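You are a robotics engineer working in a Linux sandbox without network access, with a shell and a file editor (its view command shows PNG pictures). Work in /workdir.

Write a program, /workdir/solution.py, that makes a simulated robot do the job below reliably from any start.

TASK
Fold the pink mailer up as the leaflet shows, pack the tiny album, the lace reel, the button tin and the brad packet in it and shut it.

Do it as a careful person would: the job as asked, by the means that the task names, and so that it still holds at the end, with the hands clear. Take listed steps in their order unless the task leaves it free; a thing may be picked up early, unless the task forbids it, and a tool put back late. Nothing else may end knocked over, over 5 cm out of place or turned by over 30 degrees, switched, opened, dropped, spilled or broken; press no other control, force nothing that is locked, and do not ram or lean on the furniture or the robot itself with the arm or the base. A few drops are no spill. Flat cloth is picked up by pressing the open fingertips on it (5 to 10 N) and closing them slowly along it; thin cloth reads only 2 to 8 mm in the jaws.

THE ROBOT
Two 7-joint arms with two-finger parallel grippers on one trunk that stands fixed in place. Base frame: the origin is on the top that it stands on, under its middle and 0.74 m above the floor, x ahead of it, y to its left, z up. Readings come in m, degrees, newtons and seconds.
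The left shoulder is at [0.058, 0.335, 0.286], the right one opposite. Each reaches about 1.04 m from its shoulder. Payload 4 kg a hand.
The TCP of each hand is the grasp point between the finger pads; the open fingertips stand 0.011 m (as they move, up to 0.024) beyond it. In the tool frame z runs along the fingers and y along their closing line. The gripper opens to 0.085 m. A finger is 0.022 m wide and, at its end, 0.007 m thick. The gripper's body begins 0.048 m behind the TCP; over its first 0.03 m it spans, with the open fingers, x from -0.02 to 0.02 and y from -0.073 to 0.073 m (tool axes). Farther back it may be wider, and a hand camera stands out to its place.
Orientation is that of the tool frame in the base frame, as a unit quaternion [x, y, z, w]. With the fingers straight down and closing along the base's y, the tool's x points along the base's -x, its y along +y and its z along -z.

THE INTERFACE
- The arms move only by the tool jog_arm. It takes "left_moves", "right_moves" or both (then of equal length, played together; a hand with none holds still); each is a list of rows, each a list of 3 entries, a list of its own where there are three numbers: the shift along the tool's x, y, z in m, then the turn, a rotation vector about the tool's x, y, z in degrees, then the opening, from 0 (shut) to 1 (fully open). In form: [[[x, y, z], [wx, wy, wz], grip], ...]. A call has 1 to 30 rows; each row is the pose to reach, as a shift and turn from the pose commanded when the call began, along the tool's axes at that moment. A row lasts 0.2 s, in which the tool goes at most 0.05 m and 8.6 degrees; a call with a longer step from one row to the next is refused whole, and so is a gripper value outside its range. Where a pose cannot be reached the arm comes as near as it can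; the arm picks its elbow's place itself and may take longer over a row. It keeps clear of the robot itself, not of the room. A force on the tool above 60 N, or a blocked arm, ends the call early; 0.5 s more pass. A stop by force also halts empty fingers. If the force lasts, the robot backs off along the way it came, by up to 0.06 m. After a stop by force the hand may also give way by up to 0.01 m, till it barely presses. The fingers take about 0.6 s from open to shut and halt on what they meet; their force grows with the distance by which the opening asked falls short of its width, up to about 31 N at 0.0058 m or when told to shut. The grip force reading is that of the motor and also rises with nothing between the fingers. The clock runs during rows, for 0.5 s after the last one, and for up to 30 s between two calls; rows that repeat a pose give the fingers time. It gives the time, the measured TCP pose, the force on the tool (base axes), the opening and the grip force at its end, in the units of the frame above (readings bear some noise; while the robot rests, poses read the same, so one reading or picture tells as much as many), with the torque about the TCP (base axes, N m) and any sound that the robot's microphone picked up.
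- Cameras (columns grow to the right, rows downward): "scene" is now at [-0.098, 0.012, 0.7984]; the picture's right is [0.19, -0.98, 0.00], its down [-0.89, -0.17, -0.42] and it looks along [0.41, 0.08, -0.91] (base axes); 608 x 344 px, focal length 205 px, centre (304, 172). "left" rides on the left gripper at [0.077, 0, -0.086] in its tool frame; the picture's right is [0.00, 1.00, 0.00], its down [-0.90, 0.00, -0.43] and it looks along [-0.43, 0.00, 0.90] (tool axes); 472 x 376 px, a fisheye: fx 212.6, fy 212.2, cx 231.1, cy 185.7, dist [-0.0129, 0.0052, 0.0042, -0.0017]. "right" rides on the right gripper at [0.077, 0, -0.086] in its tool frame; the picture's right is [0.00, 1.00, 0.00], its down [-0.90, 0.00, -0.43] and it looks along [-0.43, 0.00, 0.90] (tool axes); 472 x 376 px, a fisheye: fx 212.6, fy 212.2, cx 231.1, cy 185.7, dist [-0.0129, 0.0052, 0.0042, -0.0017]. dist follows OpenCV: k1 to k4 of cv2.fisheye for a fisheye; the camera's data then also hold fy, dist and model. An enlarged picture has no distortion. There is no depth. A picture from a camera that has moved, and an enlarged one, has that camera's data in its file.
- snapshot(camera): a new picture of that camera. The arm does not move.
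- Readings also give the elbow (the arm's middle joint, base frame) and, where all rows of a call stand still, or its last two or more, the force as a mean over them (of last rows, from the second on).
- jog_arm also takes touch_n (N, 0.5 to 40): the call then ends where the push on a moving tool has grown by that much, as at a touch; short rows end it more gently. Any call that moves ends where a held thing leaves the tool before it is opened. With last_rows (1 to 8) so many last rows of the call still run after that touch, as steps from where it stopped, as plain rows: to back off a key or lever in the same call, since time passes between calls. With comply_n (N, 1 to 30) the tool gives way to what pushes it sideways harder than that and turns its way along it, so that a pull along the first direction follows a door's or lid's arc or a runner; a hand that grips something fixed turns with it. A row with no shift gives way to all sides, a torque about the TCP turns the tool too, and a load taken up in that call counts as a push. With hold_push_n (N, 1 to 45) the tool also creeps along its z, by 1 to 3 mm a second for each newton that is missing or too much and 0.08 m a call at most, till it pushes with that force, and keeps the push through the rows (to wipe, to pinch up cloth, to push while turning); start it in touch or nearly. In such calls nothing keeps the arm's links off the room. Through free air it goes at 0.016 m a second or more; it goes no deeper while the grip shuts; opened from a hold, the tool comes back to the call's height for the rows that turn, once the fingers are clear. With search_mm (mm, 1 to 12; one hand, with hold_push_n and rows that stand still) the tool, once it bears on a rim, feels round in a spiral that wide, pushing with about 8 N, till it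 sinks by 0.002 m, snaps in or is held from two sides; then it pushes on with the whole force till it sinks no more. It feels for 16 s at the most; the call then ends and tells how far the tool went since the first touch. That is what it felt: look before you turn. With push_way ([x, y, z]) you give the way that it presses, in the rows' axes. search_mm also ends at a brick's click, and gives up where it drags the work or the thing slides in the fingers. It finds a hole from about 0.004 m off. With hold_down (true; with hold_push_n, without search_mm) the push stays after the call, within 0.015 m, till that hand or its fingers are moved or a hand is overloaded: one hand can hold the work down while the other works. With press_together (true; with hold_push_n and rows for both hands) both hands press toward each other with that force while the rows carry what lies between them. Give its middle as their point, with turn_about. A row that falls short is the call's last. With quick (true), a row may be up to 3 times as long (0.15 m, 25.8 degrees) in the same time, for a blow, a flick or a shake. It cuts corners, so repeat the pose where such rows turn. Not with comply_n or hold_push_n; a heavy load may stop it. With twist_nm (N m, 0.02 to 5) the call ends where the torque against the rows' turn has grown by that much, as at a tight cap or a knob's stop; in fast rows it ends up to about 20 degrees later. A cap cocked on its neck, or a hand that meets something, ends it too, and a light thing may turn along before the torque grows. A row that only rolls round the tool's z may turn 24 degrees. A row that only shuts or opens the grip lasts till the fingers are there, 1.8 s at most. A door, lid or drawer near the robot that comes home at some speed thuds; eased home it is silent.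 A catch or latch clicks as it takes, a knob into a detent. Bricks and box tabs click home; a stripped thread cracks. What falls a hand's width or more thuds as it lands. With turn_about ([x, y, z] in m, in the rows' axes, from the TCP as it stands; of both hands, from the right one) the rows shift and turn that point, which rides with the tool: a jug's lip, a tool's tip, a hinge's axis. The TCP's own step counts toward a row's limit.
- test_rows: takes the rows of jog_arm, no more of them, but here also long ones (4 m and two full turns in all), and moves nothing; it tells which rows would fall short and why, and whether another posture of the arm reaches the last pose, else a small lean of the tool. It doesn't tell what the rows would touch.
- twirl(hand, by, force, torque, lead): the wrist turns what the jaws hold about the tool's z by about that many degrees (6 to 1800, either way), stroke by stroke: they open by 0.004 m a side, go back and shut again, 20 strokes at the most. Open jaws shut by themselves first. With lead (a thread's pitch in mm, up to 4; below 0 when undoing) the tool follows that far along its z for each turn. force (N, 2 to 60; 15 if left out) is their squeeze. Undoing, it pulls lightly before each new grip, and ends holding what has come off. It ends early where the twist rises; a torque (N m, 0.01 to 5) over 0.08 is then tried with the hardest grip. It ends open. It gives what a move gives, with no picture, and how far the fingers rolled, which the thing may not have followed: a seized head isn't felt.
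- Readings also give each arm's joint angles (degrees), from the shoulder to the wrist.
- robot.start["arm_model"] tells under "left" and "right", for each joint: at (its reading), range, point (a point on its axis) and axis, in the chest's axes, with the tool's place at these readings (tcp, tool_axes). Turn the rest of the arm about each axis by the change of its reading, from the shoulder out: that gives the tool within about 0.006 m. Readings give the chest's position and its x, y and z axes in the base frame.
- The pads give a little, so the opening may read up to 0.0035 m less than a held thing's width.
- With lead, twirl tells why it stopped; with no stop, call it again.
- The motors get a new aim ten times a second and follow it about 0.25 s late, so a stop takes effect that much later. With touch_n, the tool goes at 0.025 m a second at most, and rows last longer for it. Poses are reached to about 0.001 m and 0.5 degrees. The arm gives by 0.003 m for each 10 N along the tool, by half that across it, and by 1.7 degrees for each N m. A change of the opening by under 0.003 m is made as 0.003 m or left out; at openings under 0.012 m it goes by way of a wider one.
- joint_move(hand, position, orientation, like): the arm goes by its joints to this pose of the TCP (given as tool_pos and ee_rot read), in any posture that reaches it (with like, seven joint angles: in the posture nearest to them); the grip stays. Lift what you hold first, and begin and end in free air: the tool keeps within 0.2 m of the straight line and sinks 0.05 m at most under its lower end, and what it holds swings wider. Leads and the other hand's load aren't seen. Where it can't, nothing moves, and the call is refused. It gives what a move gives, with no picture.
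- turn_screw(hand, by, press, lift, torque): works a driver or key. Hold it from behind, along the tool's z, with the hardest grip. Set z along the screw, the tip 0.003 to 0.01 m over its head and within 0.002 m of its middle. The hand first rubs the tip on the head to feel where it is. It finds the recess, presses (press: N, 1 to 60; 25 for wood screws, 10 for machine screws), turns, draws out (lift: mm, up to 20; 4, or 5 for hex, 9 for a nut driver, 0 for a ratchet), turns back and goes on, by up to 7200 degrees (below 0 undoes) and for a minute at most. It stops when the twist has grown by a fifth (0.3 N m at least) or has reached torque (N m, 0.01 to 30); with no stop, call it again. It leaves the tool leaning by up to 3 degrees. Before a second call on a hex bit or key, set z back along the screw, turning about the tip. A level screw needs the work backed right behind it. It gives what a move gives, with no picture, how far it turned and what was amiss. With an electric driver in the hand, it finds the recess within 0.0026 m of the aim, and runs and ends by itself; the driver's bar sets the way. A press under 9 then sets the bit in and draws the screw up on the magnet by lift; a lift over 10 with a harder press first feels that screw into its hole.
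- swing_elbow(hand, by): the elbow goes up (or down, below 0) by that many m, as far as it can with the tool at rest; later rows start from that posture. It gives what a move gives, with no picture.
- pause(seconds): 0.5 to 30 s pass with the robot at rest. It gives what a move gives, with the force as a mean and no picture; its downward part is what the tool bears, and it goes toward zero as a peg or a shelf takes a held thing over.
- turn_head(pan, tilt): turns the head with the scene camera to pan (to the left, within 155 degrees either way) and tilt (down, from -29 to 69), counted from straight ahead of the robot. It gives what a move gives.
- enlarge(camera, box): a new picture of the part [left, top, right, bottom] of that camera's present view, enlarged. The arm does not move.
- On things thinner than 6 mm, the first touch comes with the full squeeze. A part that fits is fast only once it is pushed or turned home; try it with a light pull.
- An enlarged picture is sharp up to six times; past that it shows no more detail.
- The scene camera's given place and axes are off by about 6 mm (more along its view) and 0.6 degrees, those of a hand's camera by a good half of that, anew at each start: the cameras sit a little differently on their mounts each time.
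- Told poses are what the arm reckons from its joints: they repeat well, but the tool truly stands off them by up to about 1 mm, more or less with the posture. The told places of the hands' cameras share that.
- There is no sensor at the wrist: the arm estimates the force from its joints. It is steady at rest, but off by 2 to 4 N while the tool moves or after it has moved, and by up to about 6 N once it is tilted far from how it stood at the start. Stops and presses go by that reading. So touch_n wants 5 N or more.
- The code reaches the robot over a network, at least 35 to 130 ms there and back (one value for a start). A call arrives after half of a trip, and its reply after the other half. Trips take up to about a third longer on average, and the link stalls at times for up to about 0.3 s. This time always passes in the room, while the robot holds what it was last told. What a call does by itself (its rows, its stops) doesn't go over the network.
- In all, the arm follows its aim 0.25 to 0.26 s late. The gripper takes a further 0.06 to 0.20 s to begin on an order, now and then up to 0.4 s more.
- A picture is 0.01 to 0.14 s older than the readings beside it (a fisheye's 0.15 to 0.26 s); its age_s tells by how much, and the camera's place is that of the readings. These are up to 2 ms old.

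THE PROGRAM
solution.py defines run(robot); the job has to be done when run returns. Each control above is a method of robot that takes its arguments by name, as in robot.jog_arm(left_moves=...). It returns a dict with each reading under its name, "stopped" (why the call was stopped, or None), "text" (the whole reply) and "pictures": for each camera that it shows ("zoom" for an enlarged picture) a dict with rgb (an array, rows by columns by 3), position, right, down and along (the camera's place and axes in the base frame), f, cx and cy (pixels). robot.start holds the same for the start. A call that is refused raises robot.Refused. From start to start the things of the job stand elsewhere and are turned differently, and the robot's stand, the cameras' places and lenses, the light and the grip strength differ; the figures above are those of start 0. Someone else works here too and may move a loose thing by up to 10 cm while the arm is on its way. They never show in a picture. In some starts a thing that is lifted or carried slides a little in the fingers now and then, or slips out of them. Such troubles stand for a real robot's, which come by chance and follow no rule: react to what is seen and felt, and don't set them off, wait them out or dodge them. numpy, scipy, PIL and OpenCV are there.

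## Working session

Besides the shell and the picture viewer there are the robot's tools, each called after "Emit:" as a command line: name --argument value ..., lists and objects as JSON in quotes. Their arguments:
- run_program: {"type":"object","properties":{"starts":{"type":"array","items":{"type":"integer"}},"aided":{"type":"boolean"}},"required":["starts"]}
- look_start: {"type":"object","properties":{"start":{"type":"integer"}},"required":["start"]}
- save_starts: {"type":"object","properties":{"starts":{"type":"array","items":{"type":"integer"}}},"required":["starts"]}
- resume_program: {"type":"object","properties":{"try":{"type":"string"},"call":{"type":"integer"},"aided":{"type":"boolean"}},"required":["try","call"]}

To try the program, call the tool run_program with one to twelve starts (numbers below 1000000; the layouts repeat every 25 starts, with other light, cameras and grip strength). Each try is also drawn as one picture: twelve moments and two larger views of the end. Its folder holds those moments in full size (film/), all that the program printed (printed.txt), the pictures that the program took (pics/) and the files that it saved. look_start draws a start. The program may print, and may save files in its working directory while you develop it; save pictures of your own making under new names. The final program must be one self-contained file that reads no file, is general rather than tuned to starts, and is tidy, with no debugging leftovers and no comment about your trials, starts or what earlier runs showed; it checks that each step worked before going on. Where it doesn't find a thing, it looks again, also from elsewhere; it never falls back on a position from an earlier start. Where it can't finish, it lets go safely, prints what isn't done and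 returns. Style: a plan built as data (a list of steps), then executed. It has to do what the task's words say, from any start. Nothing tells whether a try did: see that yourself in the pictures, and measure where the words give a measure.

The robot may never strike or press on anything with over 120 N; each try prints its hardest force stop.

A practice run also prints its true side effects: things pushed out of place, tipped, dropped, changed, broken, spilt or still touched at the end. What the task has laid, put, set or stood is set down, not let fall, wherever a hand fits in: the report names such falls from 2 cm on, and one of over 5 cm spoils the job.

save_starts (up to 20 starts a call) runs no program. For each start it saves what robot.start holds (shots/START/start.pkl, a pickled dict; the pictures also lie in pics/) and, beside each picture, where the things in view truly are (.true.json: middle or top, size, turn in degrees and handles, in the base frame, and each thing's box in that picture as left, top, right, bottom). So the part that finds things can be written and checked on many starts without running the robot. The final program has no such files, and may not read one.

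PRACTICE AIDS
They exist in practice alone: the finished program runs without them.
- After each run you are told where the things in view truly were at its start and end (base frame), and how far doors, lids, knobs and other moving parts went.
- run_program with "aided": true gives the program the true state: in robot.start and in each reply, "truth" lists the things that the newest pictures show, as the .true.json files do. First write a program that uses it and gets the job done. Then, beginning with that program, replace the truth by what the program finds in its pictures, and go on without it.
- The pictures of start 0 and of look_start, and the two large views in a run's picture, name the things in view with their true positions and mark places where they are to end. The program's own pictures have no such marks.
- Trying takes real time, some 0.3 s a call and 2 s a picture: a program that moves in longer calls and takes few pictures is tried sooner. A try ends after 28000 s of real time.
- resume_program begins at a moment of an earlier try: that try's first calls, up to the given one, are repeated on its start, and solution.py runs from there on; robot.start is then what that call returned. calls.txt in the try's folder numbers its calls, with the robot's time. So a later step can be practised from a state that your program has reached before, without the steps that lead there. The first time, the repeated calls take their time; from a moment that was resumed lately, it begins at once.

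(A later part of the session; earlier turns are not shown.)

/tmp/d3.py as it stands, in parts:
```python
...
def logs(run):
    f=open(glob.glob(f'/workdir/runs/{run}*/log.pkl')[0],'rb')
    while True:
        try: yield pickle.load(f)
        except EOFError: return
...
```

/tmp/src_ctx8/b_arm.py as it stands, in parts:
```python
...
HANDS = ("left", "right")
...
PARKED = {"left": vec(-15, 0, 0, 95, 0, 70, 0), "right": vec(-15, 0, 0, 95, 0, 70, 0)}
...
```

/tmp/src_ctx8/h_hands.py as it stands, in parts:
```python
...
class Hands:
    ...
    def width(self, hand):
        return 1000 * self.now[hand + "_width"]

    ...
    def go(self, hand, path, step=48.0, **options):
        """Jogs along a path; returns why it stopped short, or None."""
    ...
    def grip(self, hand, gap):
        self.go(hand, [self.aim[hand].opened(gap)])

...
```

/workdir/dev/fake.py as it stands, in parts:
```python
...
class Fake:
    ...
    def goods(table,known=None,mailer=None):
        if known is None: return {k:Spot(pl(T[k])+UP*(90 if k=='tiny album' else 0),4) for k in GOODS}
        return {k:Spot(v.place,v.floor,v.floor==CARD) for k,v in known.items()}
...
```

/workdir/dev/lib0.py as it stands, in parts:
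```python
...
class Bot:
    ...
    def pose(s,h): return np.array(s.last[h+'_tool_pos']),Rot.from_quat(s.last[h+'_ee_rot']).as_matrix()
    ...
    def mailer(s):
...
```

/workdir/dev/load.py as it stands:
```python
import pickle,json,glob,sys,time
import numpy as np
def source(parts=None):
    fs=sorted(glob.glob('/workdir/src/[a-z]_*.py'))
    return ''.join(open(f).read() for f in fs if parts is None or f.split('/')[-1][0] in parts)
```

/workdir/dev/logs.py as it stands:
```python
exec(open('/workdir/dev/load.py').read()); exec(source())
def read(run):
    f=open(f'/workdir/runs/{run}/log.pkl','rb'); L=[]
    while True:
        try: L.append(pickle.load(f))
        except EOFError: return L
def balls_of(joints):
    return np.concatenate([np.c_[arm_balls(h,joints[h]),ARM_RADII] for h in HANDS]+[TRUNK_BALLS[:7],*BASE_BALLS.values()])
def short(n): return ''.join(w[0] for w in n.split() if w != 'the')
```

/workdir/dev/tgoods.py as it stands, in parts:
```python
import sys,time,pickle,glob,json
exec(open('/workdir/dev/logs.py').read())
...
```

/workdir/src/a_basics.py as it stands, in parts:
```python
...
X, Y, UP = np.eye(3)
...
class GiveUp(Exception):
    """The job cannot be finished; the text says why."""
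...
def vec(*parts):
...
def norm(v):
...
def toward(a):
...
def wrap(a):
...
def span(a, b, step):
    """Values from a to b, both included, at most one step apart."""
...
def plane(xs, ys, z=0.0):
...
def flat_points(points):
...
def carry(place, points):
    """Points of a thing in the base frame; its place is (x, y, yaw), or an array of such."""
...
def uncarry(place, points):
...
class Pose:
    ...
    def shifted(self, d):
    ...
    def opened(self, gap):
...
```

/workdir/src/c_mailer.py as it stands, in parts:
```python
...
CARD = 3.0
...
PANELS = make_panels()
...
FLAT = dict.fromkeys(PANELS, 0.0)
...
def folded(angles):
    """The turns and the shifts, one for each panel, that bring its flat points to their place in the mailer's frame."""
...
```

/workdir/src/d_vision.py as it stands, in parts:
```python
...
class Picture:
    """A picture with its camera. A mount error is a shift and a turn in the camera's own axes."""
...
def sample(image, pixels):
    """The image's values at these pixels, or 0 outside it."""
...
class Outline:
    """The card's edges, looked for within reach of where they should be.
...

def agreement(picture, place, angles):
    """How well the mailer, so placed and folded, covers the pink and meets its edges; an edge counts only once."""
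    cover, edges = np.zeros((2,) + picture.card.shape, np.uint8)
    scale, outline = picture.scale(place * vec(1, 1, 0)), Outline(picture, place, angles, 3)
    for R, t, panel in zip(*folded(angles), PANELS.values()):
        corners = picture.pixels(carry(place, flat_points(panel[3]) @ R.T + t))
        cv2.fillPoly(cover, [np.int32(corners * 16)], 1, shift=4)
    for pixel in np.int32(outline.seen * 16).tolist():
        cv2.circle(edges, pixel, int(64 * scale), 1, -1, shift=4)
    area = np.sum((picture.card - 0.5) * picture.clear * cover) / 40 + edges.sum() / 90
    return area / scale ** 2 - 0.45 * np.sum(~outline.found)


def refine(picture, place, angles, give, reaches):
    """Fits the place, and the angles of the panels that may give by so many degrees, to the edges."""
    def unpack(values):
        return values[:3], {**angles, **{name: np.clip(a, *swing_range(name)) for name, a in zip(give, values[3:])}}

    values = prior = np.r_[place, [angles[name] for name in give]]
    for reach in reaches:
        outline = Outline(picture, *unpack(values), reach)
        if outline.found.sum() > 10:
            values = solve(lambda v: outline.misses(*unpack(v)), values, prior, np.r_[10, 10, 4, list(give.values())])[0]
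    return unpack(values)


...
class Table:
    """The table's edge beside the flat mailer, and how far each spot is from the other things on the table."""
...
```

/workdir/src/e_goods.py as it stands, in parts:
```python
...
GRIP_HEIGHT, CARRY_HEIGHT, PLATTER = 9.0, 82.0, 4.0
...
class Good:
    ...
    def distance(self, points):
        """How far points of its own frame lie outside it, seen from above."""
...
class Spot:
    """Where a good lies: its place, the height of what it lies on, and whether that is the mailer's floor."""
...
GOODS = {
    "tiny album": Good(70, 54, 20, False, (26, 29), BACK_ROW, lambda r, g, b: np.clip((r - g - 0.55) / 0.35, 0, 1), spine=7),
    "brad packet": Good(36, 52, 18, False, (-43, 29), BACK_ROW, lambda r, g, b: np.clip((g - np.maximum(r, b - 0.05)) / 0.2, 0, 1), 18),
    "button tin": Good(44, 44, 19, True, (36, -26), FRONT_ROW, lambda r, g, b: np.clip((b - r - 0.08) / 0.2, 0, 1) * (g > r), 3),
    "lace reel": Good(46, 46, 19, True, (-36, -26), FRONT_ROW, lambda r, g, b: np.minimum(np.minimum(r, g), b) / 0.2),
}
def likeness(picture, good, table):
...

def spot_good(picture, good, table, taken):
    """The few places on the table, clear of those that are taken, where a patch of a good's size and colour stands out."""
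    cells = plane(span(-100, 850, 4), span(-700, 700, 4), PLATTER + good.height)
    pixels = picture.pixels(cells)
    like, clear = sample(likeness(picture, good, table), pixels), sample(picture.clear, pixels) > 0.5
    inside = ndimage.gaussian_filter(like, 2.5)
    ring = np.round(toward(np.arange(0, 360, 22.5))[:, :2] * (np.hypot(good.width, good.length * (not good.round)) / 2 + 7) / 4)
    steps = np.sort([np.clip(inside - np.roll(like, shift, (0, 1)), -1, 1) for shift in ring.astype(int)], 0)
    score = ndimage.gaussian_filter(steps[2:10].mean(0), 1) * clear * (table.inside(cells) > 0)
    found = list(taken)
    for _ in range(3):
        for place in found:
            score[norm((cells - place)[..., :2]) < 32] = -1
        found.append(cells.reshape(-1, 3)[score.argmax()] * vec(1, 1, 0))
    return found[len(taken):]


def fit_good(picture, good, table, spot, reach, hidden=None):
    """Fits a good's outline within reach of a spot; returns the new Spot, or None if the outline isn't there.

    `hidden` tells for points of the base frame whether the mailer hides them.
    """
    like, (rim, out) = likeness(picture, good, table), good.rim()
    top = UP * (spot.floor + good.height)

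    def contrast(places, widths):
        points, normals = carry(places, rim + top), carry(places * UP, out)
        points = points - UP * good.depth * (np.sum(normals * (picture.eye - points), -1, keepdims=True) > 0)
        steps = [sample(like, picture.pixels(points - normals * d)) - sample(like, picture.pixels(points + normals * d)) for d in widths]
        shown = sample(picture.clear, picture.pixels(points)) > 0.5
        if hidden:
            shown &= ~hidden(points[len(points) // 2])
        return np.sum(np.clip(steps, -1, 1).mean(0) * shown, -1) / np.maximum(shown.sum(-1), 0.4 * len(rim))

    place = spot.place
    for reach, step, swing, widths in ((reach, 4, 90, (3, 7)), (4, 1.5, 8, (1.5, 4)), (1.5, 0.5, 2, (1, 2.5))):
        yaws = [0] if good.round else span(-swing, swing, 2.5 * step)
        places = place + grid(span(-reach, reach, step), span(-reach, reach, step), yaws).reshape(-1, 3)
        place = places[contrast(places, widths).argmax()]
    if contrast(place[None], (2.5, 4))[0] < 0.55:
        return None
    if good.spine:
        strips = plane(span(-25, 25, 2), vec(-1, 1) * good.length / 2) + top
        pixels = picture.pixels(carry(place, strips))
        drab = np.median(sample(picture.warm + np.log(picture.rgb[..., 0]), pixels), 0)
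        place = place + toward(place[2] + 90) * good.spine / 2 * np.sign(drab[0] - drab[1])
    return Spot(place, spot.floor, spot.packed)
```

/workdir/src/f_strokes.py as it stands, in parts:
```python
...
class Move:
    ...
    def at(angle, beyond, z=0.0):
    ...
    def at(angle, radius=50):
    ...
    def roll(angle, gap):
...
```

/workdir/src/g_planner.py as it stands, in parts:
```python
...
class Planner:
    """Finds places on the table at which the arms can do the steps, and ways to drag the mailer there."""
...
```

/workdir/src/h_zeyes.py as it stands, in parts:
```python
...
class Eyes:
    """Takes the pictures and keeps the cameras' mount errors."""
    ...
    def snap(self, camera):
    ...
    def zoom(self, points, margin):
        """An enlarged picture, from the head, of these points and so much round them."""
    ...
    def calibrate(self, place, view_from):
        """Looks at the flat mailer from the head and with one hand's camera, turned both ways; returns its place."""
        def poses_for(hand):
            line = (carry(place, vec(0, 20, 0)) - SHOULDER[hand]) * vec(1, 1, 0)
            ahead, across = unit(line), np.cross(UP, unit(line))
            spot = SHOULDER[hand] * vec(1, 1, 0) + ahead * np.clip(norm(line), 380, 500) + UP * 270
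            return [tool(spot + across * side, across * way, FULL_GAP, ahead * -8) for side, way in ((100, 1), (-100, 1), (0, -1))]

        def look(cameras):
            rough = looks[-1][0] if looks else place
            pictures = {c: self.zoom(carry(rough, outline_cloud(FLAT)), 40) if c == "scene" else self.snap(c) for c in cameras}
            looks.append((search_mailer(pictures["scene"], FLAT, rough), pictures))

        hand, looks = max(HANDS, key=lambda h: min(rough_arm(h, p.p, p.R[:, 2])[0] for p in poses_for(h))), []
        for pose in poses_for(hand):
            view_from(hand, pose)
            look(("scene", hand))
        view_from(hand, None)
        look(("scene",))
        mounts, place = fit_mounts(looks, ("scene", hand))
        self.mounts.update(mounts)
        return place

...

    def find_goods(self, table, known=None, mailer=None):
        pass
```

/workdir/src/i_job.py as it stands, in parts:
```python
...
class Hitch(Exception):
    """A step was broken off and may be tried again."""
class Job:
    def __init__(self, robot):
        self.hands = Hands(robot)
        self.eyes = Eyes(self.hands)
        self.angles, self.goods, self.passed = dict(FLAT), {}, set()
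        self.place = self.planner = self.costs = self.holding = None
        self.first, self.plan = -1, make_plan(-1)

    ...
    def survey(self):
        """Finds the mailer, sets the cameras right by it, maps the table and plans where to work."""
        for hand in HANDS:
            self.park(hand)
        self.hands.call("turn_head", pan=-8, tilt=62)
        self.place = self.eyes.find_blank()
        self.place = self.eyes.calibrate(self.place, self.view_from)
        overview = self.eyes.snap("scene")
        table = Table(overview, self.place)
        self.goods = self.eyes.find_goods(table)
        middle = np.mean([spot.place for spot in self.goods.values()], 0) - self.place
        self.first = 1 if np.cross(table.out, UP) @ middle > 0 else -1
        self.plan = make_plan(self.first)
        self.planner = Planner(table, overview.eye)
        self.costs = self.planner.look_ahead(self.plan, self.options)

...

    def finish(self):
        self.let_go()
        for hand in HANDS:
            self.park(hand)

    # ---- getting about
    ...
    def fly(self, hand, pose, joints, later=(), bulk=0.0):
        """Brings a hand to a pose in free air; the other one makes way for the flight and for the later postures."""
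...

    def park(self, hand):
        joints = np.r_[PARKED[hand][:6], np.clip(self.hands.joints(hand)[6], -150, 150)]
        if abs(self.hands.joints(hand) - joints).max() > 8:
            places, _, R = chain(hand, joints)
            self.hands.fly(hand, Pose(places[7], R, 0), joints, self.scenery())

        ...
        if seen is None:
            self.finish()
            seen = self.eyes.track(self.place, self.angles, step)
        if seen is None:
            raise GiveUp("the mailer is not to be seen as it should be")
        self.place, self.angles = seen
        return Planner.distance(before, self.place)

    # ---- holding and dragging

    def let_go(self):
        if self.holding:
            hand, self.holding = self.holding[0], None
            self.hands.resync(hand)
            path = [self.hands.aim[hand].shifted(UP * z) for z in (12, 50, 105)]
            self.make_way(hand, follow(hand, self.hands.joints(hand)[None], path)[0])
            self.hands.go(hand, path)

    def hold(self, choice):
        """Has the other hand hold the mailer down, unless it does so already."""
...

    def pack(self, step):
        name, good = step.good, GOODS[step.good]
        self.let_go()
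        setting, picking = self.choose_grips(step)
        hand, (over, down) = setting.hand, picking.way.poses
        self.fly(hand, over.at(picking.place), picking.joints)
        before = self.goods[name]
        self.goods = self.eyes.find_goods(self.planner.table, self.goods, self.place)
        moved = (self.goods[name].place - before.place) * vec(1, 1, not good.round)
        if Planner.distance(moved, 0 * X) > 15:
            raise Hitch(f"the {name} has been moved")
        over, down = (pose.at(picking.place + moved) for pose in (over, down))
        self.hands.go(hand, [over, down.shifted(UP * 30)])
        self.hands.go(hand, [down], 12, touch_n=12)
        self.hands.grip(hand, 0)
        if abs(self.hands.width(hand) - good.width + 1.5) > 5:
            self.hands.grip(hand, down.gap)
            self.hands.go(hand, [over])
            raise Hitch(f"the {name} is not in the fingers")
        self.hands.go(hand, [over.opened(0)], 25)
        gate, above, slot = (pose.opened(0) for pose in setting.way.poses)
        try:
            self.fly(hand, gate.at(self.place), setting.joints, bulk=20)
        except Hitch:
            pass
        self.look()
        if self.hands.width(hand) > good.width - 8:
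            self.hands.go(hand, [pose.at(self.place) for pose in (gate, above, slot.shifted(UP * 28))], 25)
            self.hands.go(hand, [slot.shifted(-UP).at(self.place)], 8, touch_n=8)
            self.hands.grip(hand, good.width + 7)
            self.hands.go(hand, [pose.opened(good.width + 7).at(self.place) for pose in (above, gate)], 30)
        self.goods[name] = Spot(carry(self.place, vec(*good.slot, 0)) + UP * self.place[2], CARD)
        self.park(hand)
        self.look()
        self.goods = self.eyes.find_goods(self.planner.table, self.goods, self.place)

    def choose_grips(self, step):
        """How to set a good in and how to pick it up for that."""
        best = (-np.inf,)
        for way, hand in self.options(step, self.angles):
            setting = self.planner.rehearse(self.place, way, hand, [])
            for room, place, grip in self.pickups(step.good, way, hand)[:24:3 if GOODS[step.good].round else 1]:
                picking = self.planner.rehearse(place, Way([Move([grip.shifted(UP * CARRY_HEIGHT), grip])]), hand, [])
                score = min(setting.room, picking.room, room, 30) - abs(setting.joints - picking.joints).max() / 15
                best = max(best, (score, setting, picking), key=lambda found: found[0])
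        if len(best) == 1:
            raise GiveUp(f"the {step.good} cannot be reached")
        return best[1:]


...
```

View /workdir/pics/s.png

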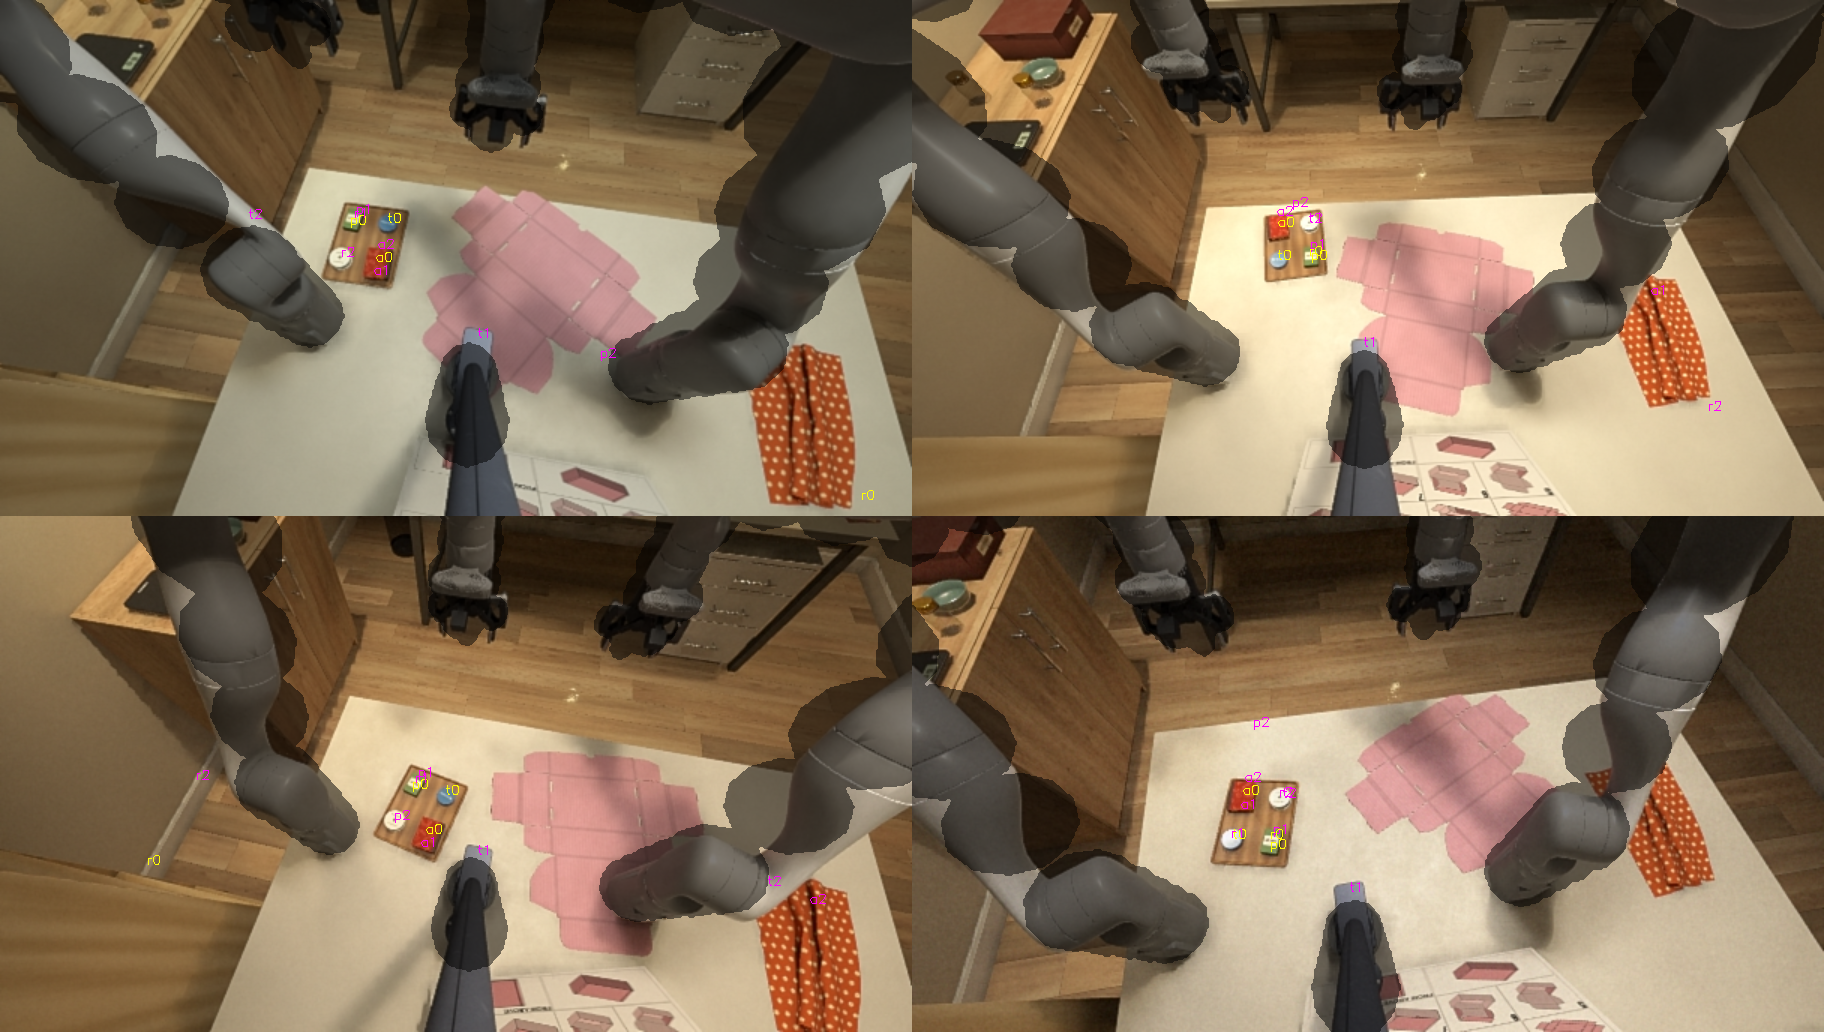

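```bash
cd /workdir; python3 - <<'E'
p='/workdir/src/e_goods.py'; s=open(p).read()
a=s.index('def spot_good'); b=s.index('def fit_good')
s=s[:a]+'''def spot_good(picture, good, table, taken):
    """A few places on the table, clear of those that are taken, where a patch of a good's size and colour stands out."""
    cells = plane(span(-100, 860, 4), span(-800, 800, 4), PLATTER + good.height)
    pixels = picture.pixels(cells)
    like, clear = sample(likeness(picture, good, table), pixels), sample(picture.clear, pixels) > 0.5
    inside = ndimage.gaussian_filter(like, 3)
    ring = np.round(toward(np.arange(0, 360, 22.5))[:, :2] * (np.hypot(good.width, good.length * (not good.round)) / 2 + 7) / 4)
    steps = np.sort([np.clip(inside - np.roll(like, shift, (0, 1)), -1, 1) for shift in ring.astype(int)], 0)
    score = ndimage.gaussian_filter(steps[1:9].mean(0), 1.5) * ndimage.binary_erosion(clear, iterations=3) * (table.inside(cells) > 0)
    if taken:
        score *= np.interp(norm(cells - np.mean(taken, 0) * vec(1, 1, 0)), [150, 600], [1, 0.4])
    found = list(taken)
    for _ in range(4):
        for place in found:
            score[norm((cells - place)[..., :2]) < 36] = -1
        found.append(cells.reshape(-1, 3)[score.argmax()] * vec(1, 1, 0))
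    return found[len(taken):]


'''+s[b:]
s=s.replace('''def fit_good(picture, good, table, spot, reach, hidden=None):
    """Fits a good's outline within reach of a spot; returns the new Spot, or None if the outline isn't there.

    `hidden` tells for points of the base frame whether the mailer hides them.
    """
''','''def fit_good(picture, good, table, spot, mailer):
    """Fits a good's outline near a spot; returns its place, or None if it isn't there. `mailer` is (place, angles)."""
''').replace('''        shown = sample(picture.clear, picture.pixels(points)) > 0.5
        if hidden:
            shown &= ~hidden(points[len(points) // 2])
''','''        shown = sample(free, picture.pixels(points)) > 0.5
''').replace('''    top = UP * (spot.floor + good.height)
''','''    top = UP * (spot.floor + good.height)
    free = picture.clear * (1 - cover(picture, *mailer, lambda name: spot.packed and name in WALLS))
''').replace("((reach, 4, 90, (3, 7))","((24, 4, 90, (3, 7))").replace("    return Spot(place, spot.floor, spot.packed)","    return place")
s=s.replace('''    free = picture.clear * (1 - cover(picture, *mailer, lambda name: spot.packed and name in WALLS))
''','''    eye = uncarry(mailer[0], picture.eye)
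    walls = [name for name, beyond in (("front wall", -eye[1]), ("left outer wall", -eye[0]), ("right outer wall", eye[0])) if beyond > 80]
    free = picture.clear * (1 - spot.packed * cv2.dilate(cover(picture, *mailer, walls), np.ones((15, 15))))
''')
open(p,'w').write(s)
p='/workdir/src/d_vision.py'; s=open(p).read()
a=s.index('def agreement'); b=s.index('def refine')
s=s[:a]+'''def cover(picture, place, angles, names=PANELS):
    """The pixels that the named panels cover."""
    mask = np.zeros(picture.card.shape, np.uint8)
    for R, t, name in zip(*folded(angles), PANELS):
        if name in names:
            cv2.fillPoly(mask, [np.int32(16 * picture.pixels(carry(place, flat_points(PANELS[name][3]) @ R.T + t)))], 1, shift=4)
    return mask


def agreement(picture, place, angles):
    """How well the mailer, so placed and folded, covers the pink and meets its edges; an edge counts only once."""
    scale, outline = picture.scale(place * vec(1, 1, 0)), Outline(picture, place, angles, 3)
    edges = np.zeros(picture.card.shape, np.uint8)
    for pixel in np.int32(outline.seen * 16).tolist():
        cv2.circle(edges, pixel, int(64 * scale), 1, -1, shift=4)
    area = np.sum((picture.card - 0.5) * picture.clear * cover(picture, place, angles)) / 40 + edges.sum() / 90
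    return area / scale ** 2 - 0.45 * np.sum(~outline.found)


'''+s[b:]
open(p,'w').write(s)
p='/workdir/src/h_zeyes.py'; s=open(p).read()
a=s.index('    def find_goods')
s=s[:a]+'''    def check_good(self, name, spot, table, mailer, camera="scene"):
        """Where a good lies, if that is near this spot; else None."""
        good, middle = GOODS[name], spot.place * vec(1, 1, 0)
        picture = self.zoom(middle[None] + UP * good.height, 85) if camera == "scene" else self.snap(camera)
        round_it = picture.pixels(middle + toward(np.arange(0, 360, 10)) * (good.length / 2 + 16))
        floor = PLATTER * (np.mean(sample(picture.warm, round_it) > table.woody) > 0.3)
        packed = all(abs(uncarry(mailer[0], middle)[:2]) < (100, 62))
        place = fit_good(picture, good, table, Spot(spot.place, CARD if packed else floor, packed), mailer)
        return None if place is None else Spot(place, CARD if packed else floor, packed)

    def find_good(self, name, known, table, mailer):
        """Where a good lies, or None. It is looked for where it was, then all over the table."""
        spot = self.check_good(name, known[name], table, mailer) if name in known else None
        if spot is None:
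            taken = [known[other].place for other in known if other != name]
            for place in spot_good(self.snap("scene"), GOODS[name], table, taken):
                spot = spot or self.check_good(name, Spot(place, PLATTER), table, mailer)
        return spot


'''
open(p,'w').write(s)
p='/workdir/src/i_job.py'; s=open(p).read()
s=s.replace('''        table = Table(overview, self.place)
        self.goods = self.eyes.find_goods(table)
''','''        table = Table(overview, self.place)
        self.planner = Planner(table, overview.eye)
        for name in GOODS:
            self.locate(name)
''').replace('''        self.planner = Planner(table, overview.eye)
        self.costs''','''        self.costs''')
s=s.replace("self.costs = self.holding = None","self.costs = self.holding = self.carrying = None")
s=s.replace('''    # ---- holding and dragging

    def let_go(self):
''','''    def locate(self, name):
        """Finds a good anew; if it isn't seen, the arms swing out of the way for another look."""
        for swing in (None, 0, -40, 25):
            if swing is not None:
                self.finish(swing)
            spot = self.eyes.find_good(name, self.goods, self.planner.table, (self.place, self.angles))
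            if spot:
                self.goods[name] = spot
            if spot or name in self.goods and self.goods[name].packed and swing is not None:
                return
        raise GiveUp(f"the {name} is not to be seen")

    # ---- holding and dragging

    def let_go(self):
        if self.carrying:
            self.set_down(*self.carrying)
''')
s=s.replace('''    def finish(self):
        self.let_go()
        for hand in HANDS:
            self.park(hand)
''','''    def finish(self, swing=0):
        self.let_go()
        for hand in HANDS:
            self.park(hand, swing)
''').replace('''    def park(self, hand):
        joints = np.r_[PARKED[hand][:6], ''','''    def park(self, hand, swing=0):
        joints = np.r_[PARKED[hand][0] + swing, PARKED[hand][1:6], ''')
a=s.index('    def pack(self'); b=s.index('    def choose_grips')
s=s[:a]+'''    def pack(self, step):
        name, good = step.good, GOODS[step.good]
        self.let_go()
        self.locate(name)
        setting, picking = self.choose_grips(step)
        hand, (gate, above, slot) = setting.hand, setting.way.poses
        self.pick_up(name, picking)
        try:
            self.fly(hand, gate.at(self.place), setting.joints, bulk=20)
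            self.look()
            self.hands.go(hand, [gate.opened(0).at(self.place)], 25)
            if self.carrying and self.hands.width(hand) > good.width - 8:
                self.set_down(hand, above.at(self.place), slot.at(self.place))
                self.hands.go(hand, [gate.at(self.place)])
                self.goods[name] = Spot(carry(self.place, vec(*good.slot, 0)) + UP * self.place[2], CARD, True)
        finally:
            if self.hands.width(hand) < good.width - 8:
                self.carrying = None
            self.let_go()
        self.park(hand)
        self.look()
        self.locate(name)

    def pick_up(self, name, picking):
        """Goes over a good, makes sure that it is still there, and lifts it."""
        good, hand, (over, down) = GOODS[name], picking.hand, picking.way.poses
        self.fly(hand, over.at(picking.place), picking.joints)
        before, spot = self.goods[name], None
        for camera in ("scene", hand):
            spot = spot or self.eyes.check_good(name, before, self.planner.table, (self.place, self.angles), camera)
        moved = spot and np.r_[(spot.place - before.place)[:2], wrap(2 * (spot.place - before.place)[2]) / 2 * (not good.round)]
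        if spot is None or Planner.distance(moved, 0 * X) > 15:
            self.park(hand)
            raise Hitch(f"the {name} has been moved")
        over, down = (pose.at(picking.place + moved) for pose in (over, down))
        self.hands.go(hand, [over, down.shifted(UP * 30)])
        self.hands.go(hand, [down], 12, touch_n=12)
        self.hands.grip(hand, 0)
        self.carrying = (hand, over, down)
        if abs(self.hands.width(hand) - good.width + 1.5) < 5:
            self.hands.go(hand, [over.opened(0)], 25)
        if abs(self.hands.width(hand) - good.width + 1.5) > 5:
            self.carrying = None
            self.hands.grip(hand, down.gap)
            self.hands.go(hand, [over])
            self.park(hand)
            raise Hitch(f"the {name} is not in the fingers")

    def set_down(self, hand, over, down):
        """Lowers what a hand carries till it touches, opens to the gap of these poses and rises again."""
        self.carrying = None
        self.hands.go(hand, [over.opened(0), down.opened(0).shifted(UP * 34)], 25)
        self.hands.go(hand, [down.opened(0).shifted(UP * -3)], 8, touch_n=8)
        self.hands.grip(hand, down.gap)
        self.hands.go(hand, [over], 30)

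'''+s[b:]
s=s.replace('''            raise GiveUp(f"the {step.good} cannot be reached")''','''            raise Hitch(f"the {step.good} is out of reach from here")''')
open(p,'w').write(s)
E
python3 dev/tgoods.py | grep -v "#0.*#0.*#0.*#0"
cat > dev/tgoods2.py <<'E'
import sys,time
exec(open('/workdir/dev/logs.py').read())
for run in sys.argv[1].split(','):
    L=read(run); table=None; angles=FLAT; out=[]
    for e in L:
        if e['kind']=='cal': place=e['seen']
        if e['kind']=='track' and e['seen']: place,angles=e['seen']
        if e['kind']!='goods': continue
        s=e['shots'][-1]; p=Picture(s['data'],s['mount'],balls_of(s['joints']))
        if table is None: table=Table(Picture(e['overview'],s['mount'],balls_of(s['joints'])),place)
        eyes=Eyes(None); eyes.zoom=lambda *a: p; line=[]
        for k,t in e['seen'].items():
            px=p.pixels(t['place']*(1,1,0)+UP*20)
            if not (40<px[0]<570 and 40<px[1]<300): continue
            t0=time.time(); sp=eyes.check_good(k,Spot(t['place']+np.random.randn(3)*(6,6,40),4),table,(place,angles))
            if sp is None: line.append(f'{short(k)} NONE p{t["packed"]:d}'); continue
            d=sp.place-t['place']; d[2]=0 if GOODS[k].round else (d[2]+90)%180-90
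            line.append(f'{short(k)} {d.round(1).tolist()} f{sp.floor:.0f}')
        print(run[4:],s['n'],' '.join(line))
print(time.time()-t0)
E
python3 dev/tgoods2.py 078_start20,078_start13,078_start1,078_start21,077_start3
```

```text
6 ['ta #0 17', 'bp #1 13', 'bt #0 15', 'lr #0 9']
8 ['ta #0 17', 'bp #3 16', 'bt #0 13', 'lr #1 16']
start20 18 ta [1.0, 1.3, 1.1] f4 lr [-0.5, 0.8, 0.0] f4 bt [-0.2, 1.8, 0.0] f4 bp [-0.4, 2.0, 2.0] f4
start20 231 ta [0.7, 1.6, 1.2] f4 lr [-0.4, 1.3, 0.0] f4 bt NONE p0 bp [-0.9, 1.5, 0.6] f4
start20 245 lr [-0.6, 1.1, 0.0] f4 bt [-0.2, 1.6, 0.0] f4 bp [-0.8, 1.8, 2.2] f4
start20 249 lr [-0.4, 1.0, 0.0] f4 bt NONE p0 bp [4.4, 1.5, 0.6] f4
start20 264 bt [0.1, 1.9, 0.0] f4 bp [-0.6, 1.2, -0.4] f4
start20 268 bt [0.3, 2.0, 0.0] f4 bp [-0.2, 1.0, 1.3] f4
start20 282 bp [-0.1, 0.9, -0.2] f4
start20 285 bp [-1.7, 10.8, 89.9] f4
start20 300 ta [0.1, 2.2, 0.3] f3 lr [-0.9, 1.0, 0.0] f3 bt [0.7, 1.2, 0.0] f3 bp [13.4, 4.1, 0.8] f3
start13 18 ta [-5.7, 6.2, 0.0] f4 lr [-1.2, 0.4, 0.0] f4 bt [-0.2, 0.2, 0.0] f4 bp [-0.3, 0.6, 1.0] f4
start13 223 ta [-0.8, 1.2, 0.1] f4 lr [-1.5, 0.5, 0.0] f4 bt [0.1, -0.0, 0.0] f4 bp [-0.7, 0.7, 1.6] f4
start13 239 lr [-1.1, 0.5, 0.0] f4 bt [-0.1, 0.3, 0.0] f4 bp [-0.8, 0.7, 1.5] f4
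start13 243 lr [-1.2, 0.3, 0.0] f4 bt [-0.0, 0.0, 0.0] f4 bp NONE p0
start13 258 bt [-0.4, 0.2, 0.0] f4 bp [-0.7, 1.0, -0.7] f4
start13 262 bt [0.1, 0.2, 0.0] f4 bp [-0.6, 0.9, -0.9] f4
start13 277 bp [-0.2, 0.9, 1.3] f4
start13 281 bp NONE p0
start13 297 ta [8.2, -1.2, -0.4] f3 lr [-1.3, -2.9, 0.0] f3 bt [-0.5, -2.4, 0.0] f3 bp NONE p1
start1 18 ta [0.6, 1.2, 1.0] f4 lr [-0.4, 1.3, 0.0] f4 bt [1.1, 0.3, 0.0] f4 bp [0.5, 1.7, 1.7] f4
start21 18 ta [-3.2, 0.6, 0.5] f4 lr [-4.1, -0.3, 0.0] f4 bt [-4.0, 0.2, 0.0] f4 bp [-5.1, 0.6, 0.6] f4
start3 18 ta [-3.1, 1.2, 0.5] f4 lr [-3.0, 1.2, 0.0] f4 bt [-3.2, 1.4, 0.0] f4 bp [-2.0, 1.7, 0.9] f4
0.0403900146484375
```

```bash
cd /workdir; cat > /tmp/v5.py <<'E'
exec(open('/workdir/dev/logs.py').read())
ims=[]
for run,n,k in (('078_start20',231,'button tin'),('078_start20',285,'brad packet'),('078_start20',300,'brad packet'),('078_start13',243,'brad packet'),('078_start13',281,'brad packet'),('078_start13',297,'brad packet')):
    L=read(run); e0=[e for e in L if e['kind']=='goods'][0]; s=e0['shots'][-1]
    table=Table(Picture(e0['overview'],s['mount'],balls_of(s['joints'])),L[0]['seen'])
    e=[e for e in L if e['kind']=='goods' and e['shots'][-1]['n']==n][0]; s=e['shots'][-1]; p=Picture(s['data'],s['mount'],balls_of(s['joints']))
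    lk=np.uint8(255*np.clip(likeness(p,GOODS[k],table),0,1)); im=np.dstack([np.maximum(lk,np.uint8(120*(1-p.clear))),lk,lk])
    ims.append(np.vstack([p.data['rgb'][...,::-1],im])); print(table.white)
cv2.imwrite('/workdir/pics/s.png',np.vstack([np.hstack(ims[:3]),np.hstack(ims[3:])]))
E
python3 /tmp/v5.py
```

```text
[236.15471 222.93852 197.09593]
[236.15471 222.93852 197.09593]
[236.15471 222.93852 197.09593]
[237.35924 215.33342 178.83575]
[237.35924 215.33342 178.83575]
[237.35924 215.33342 178.83575]
```

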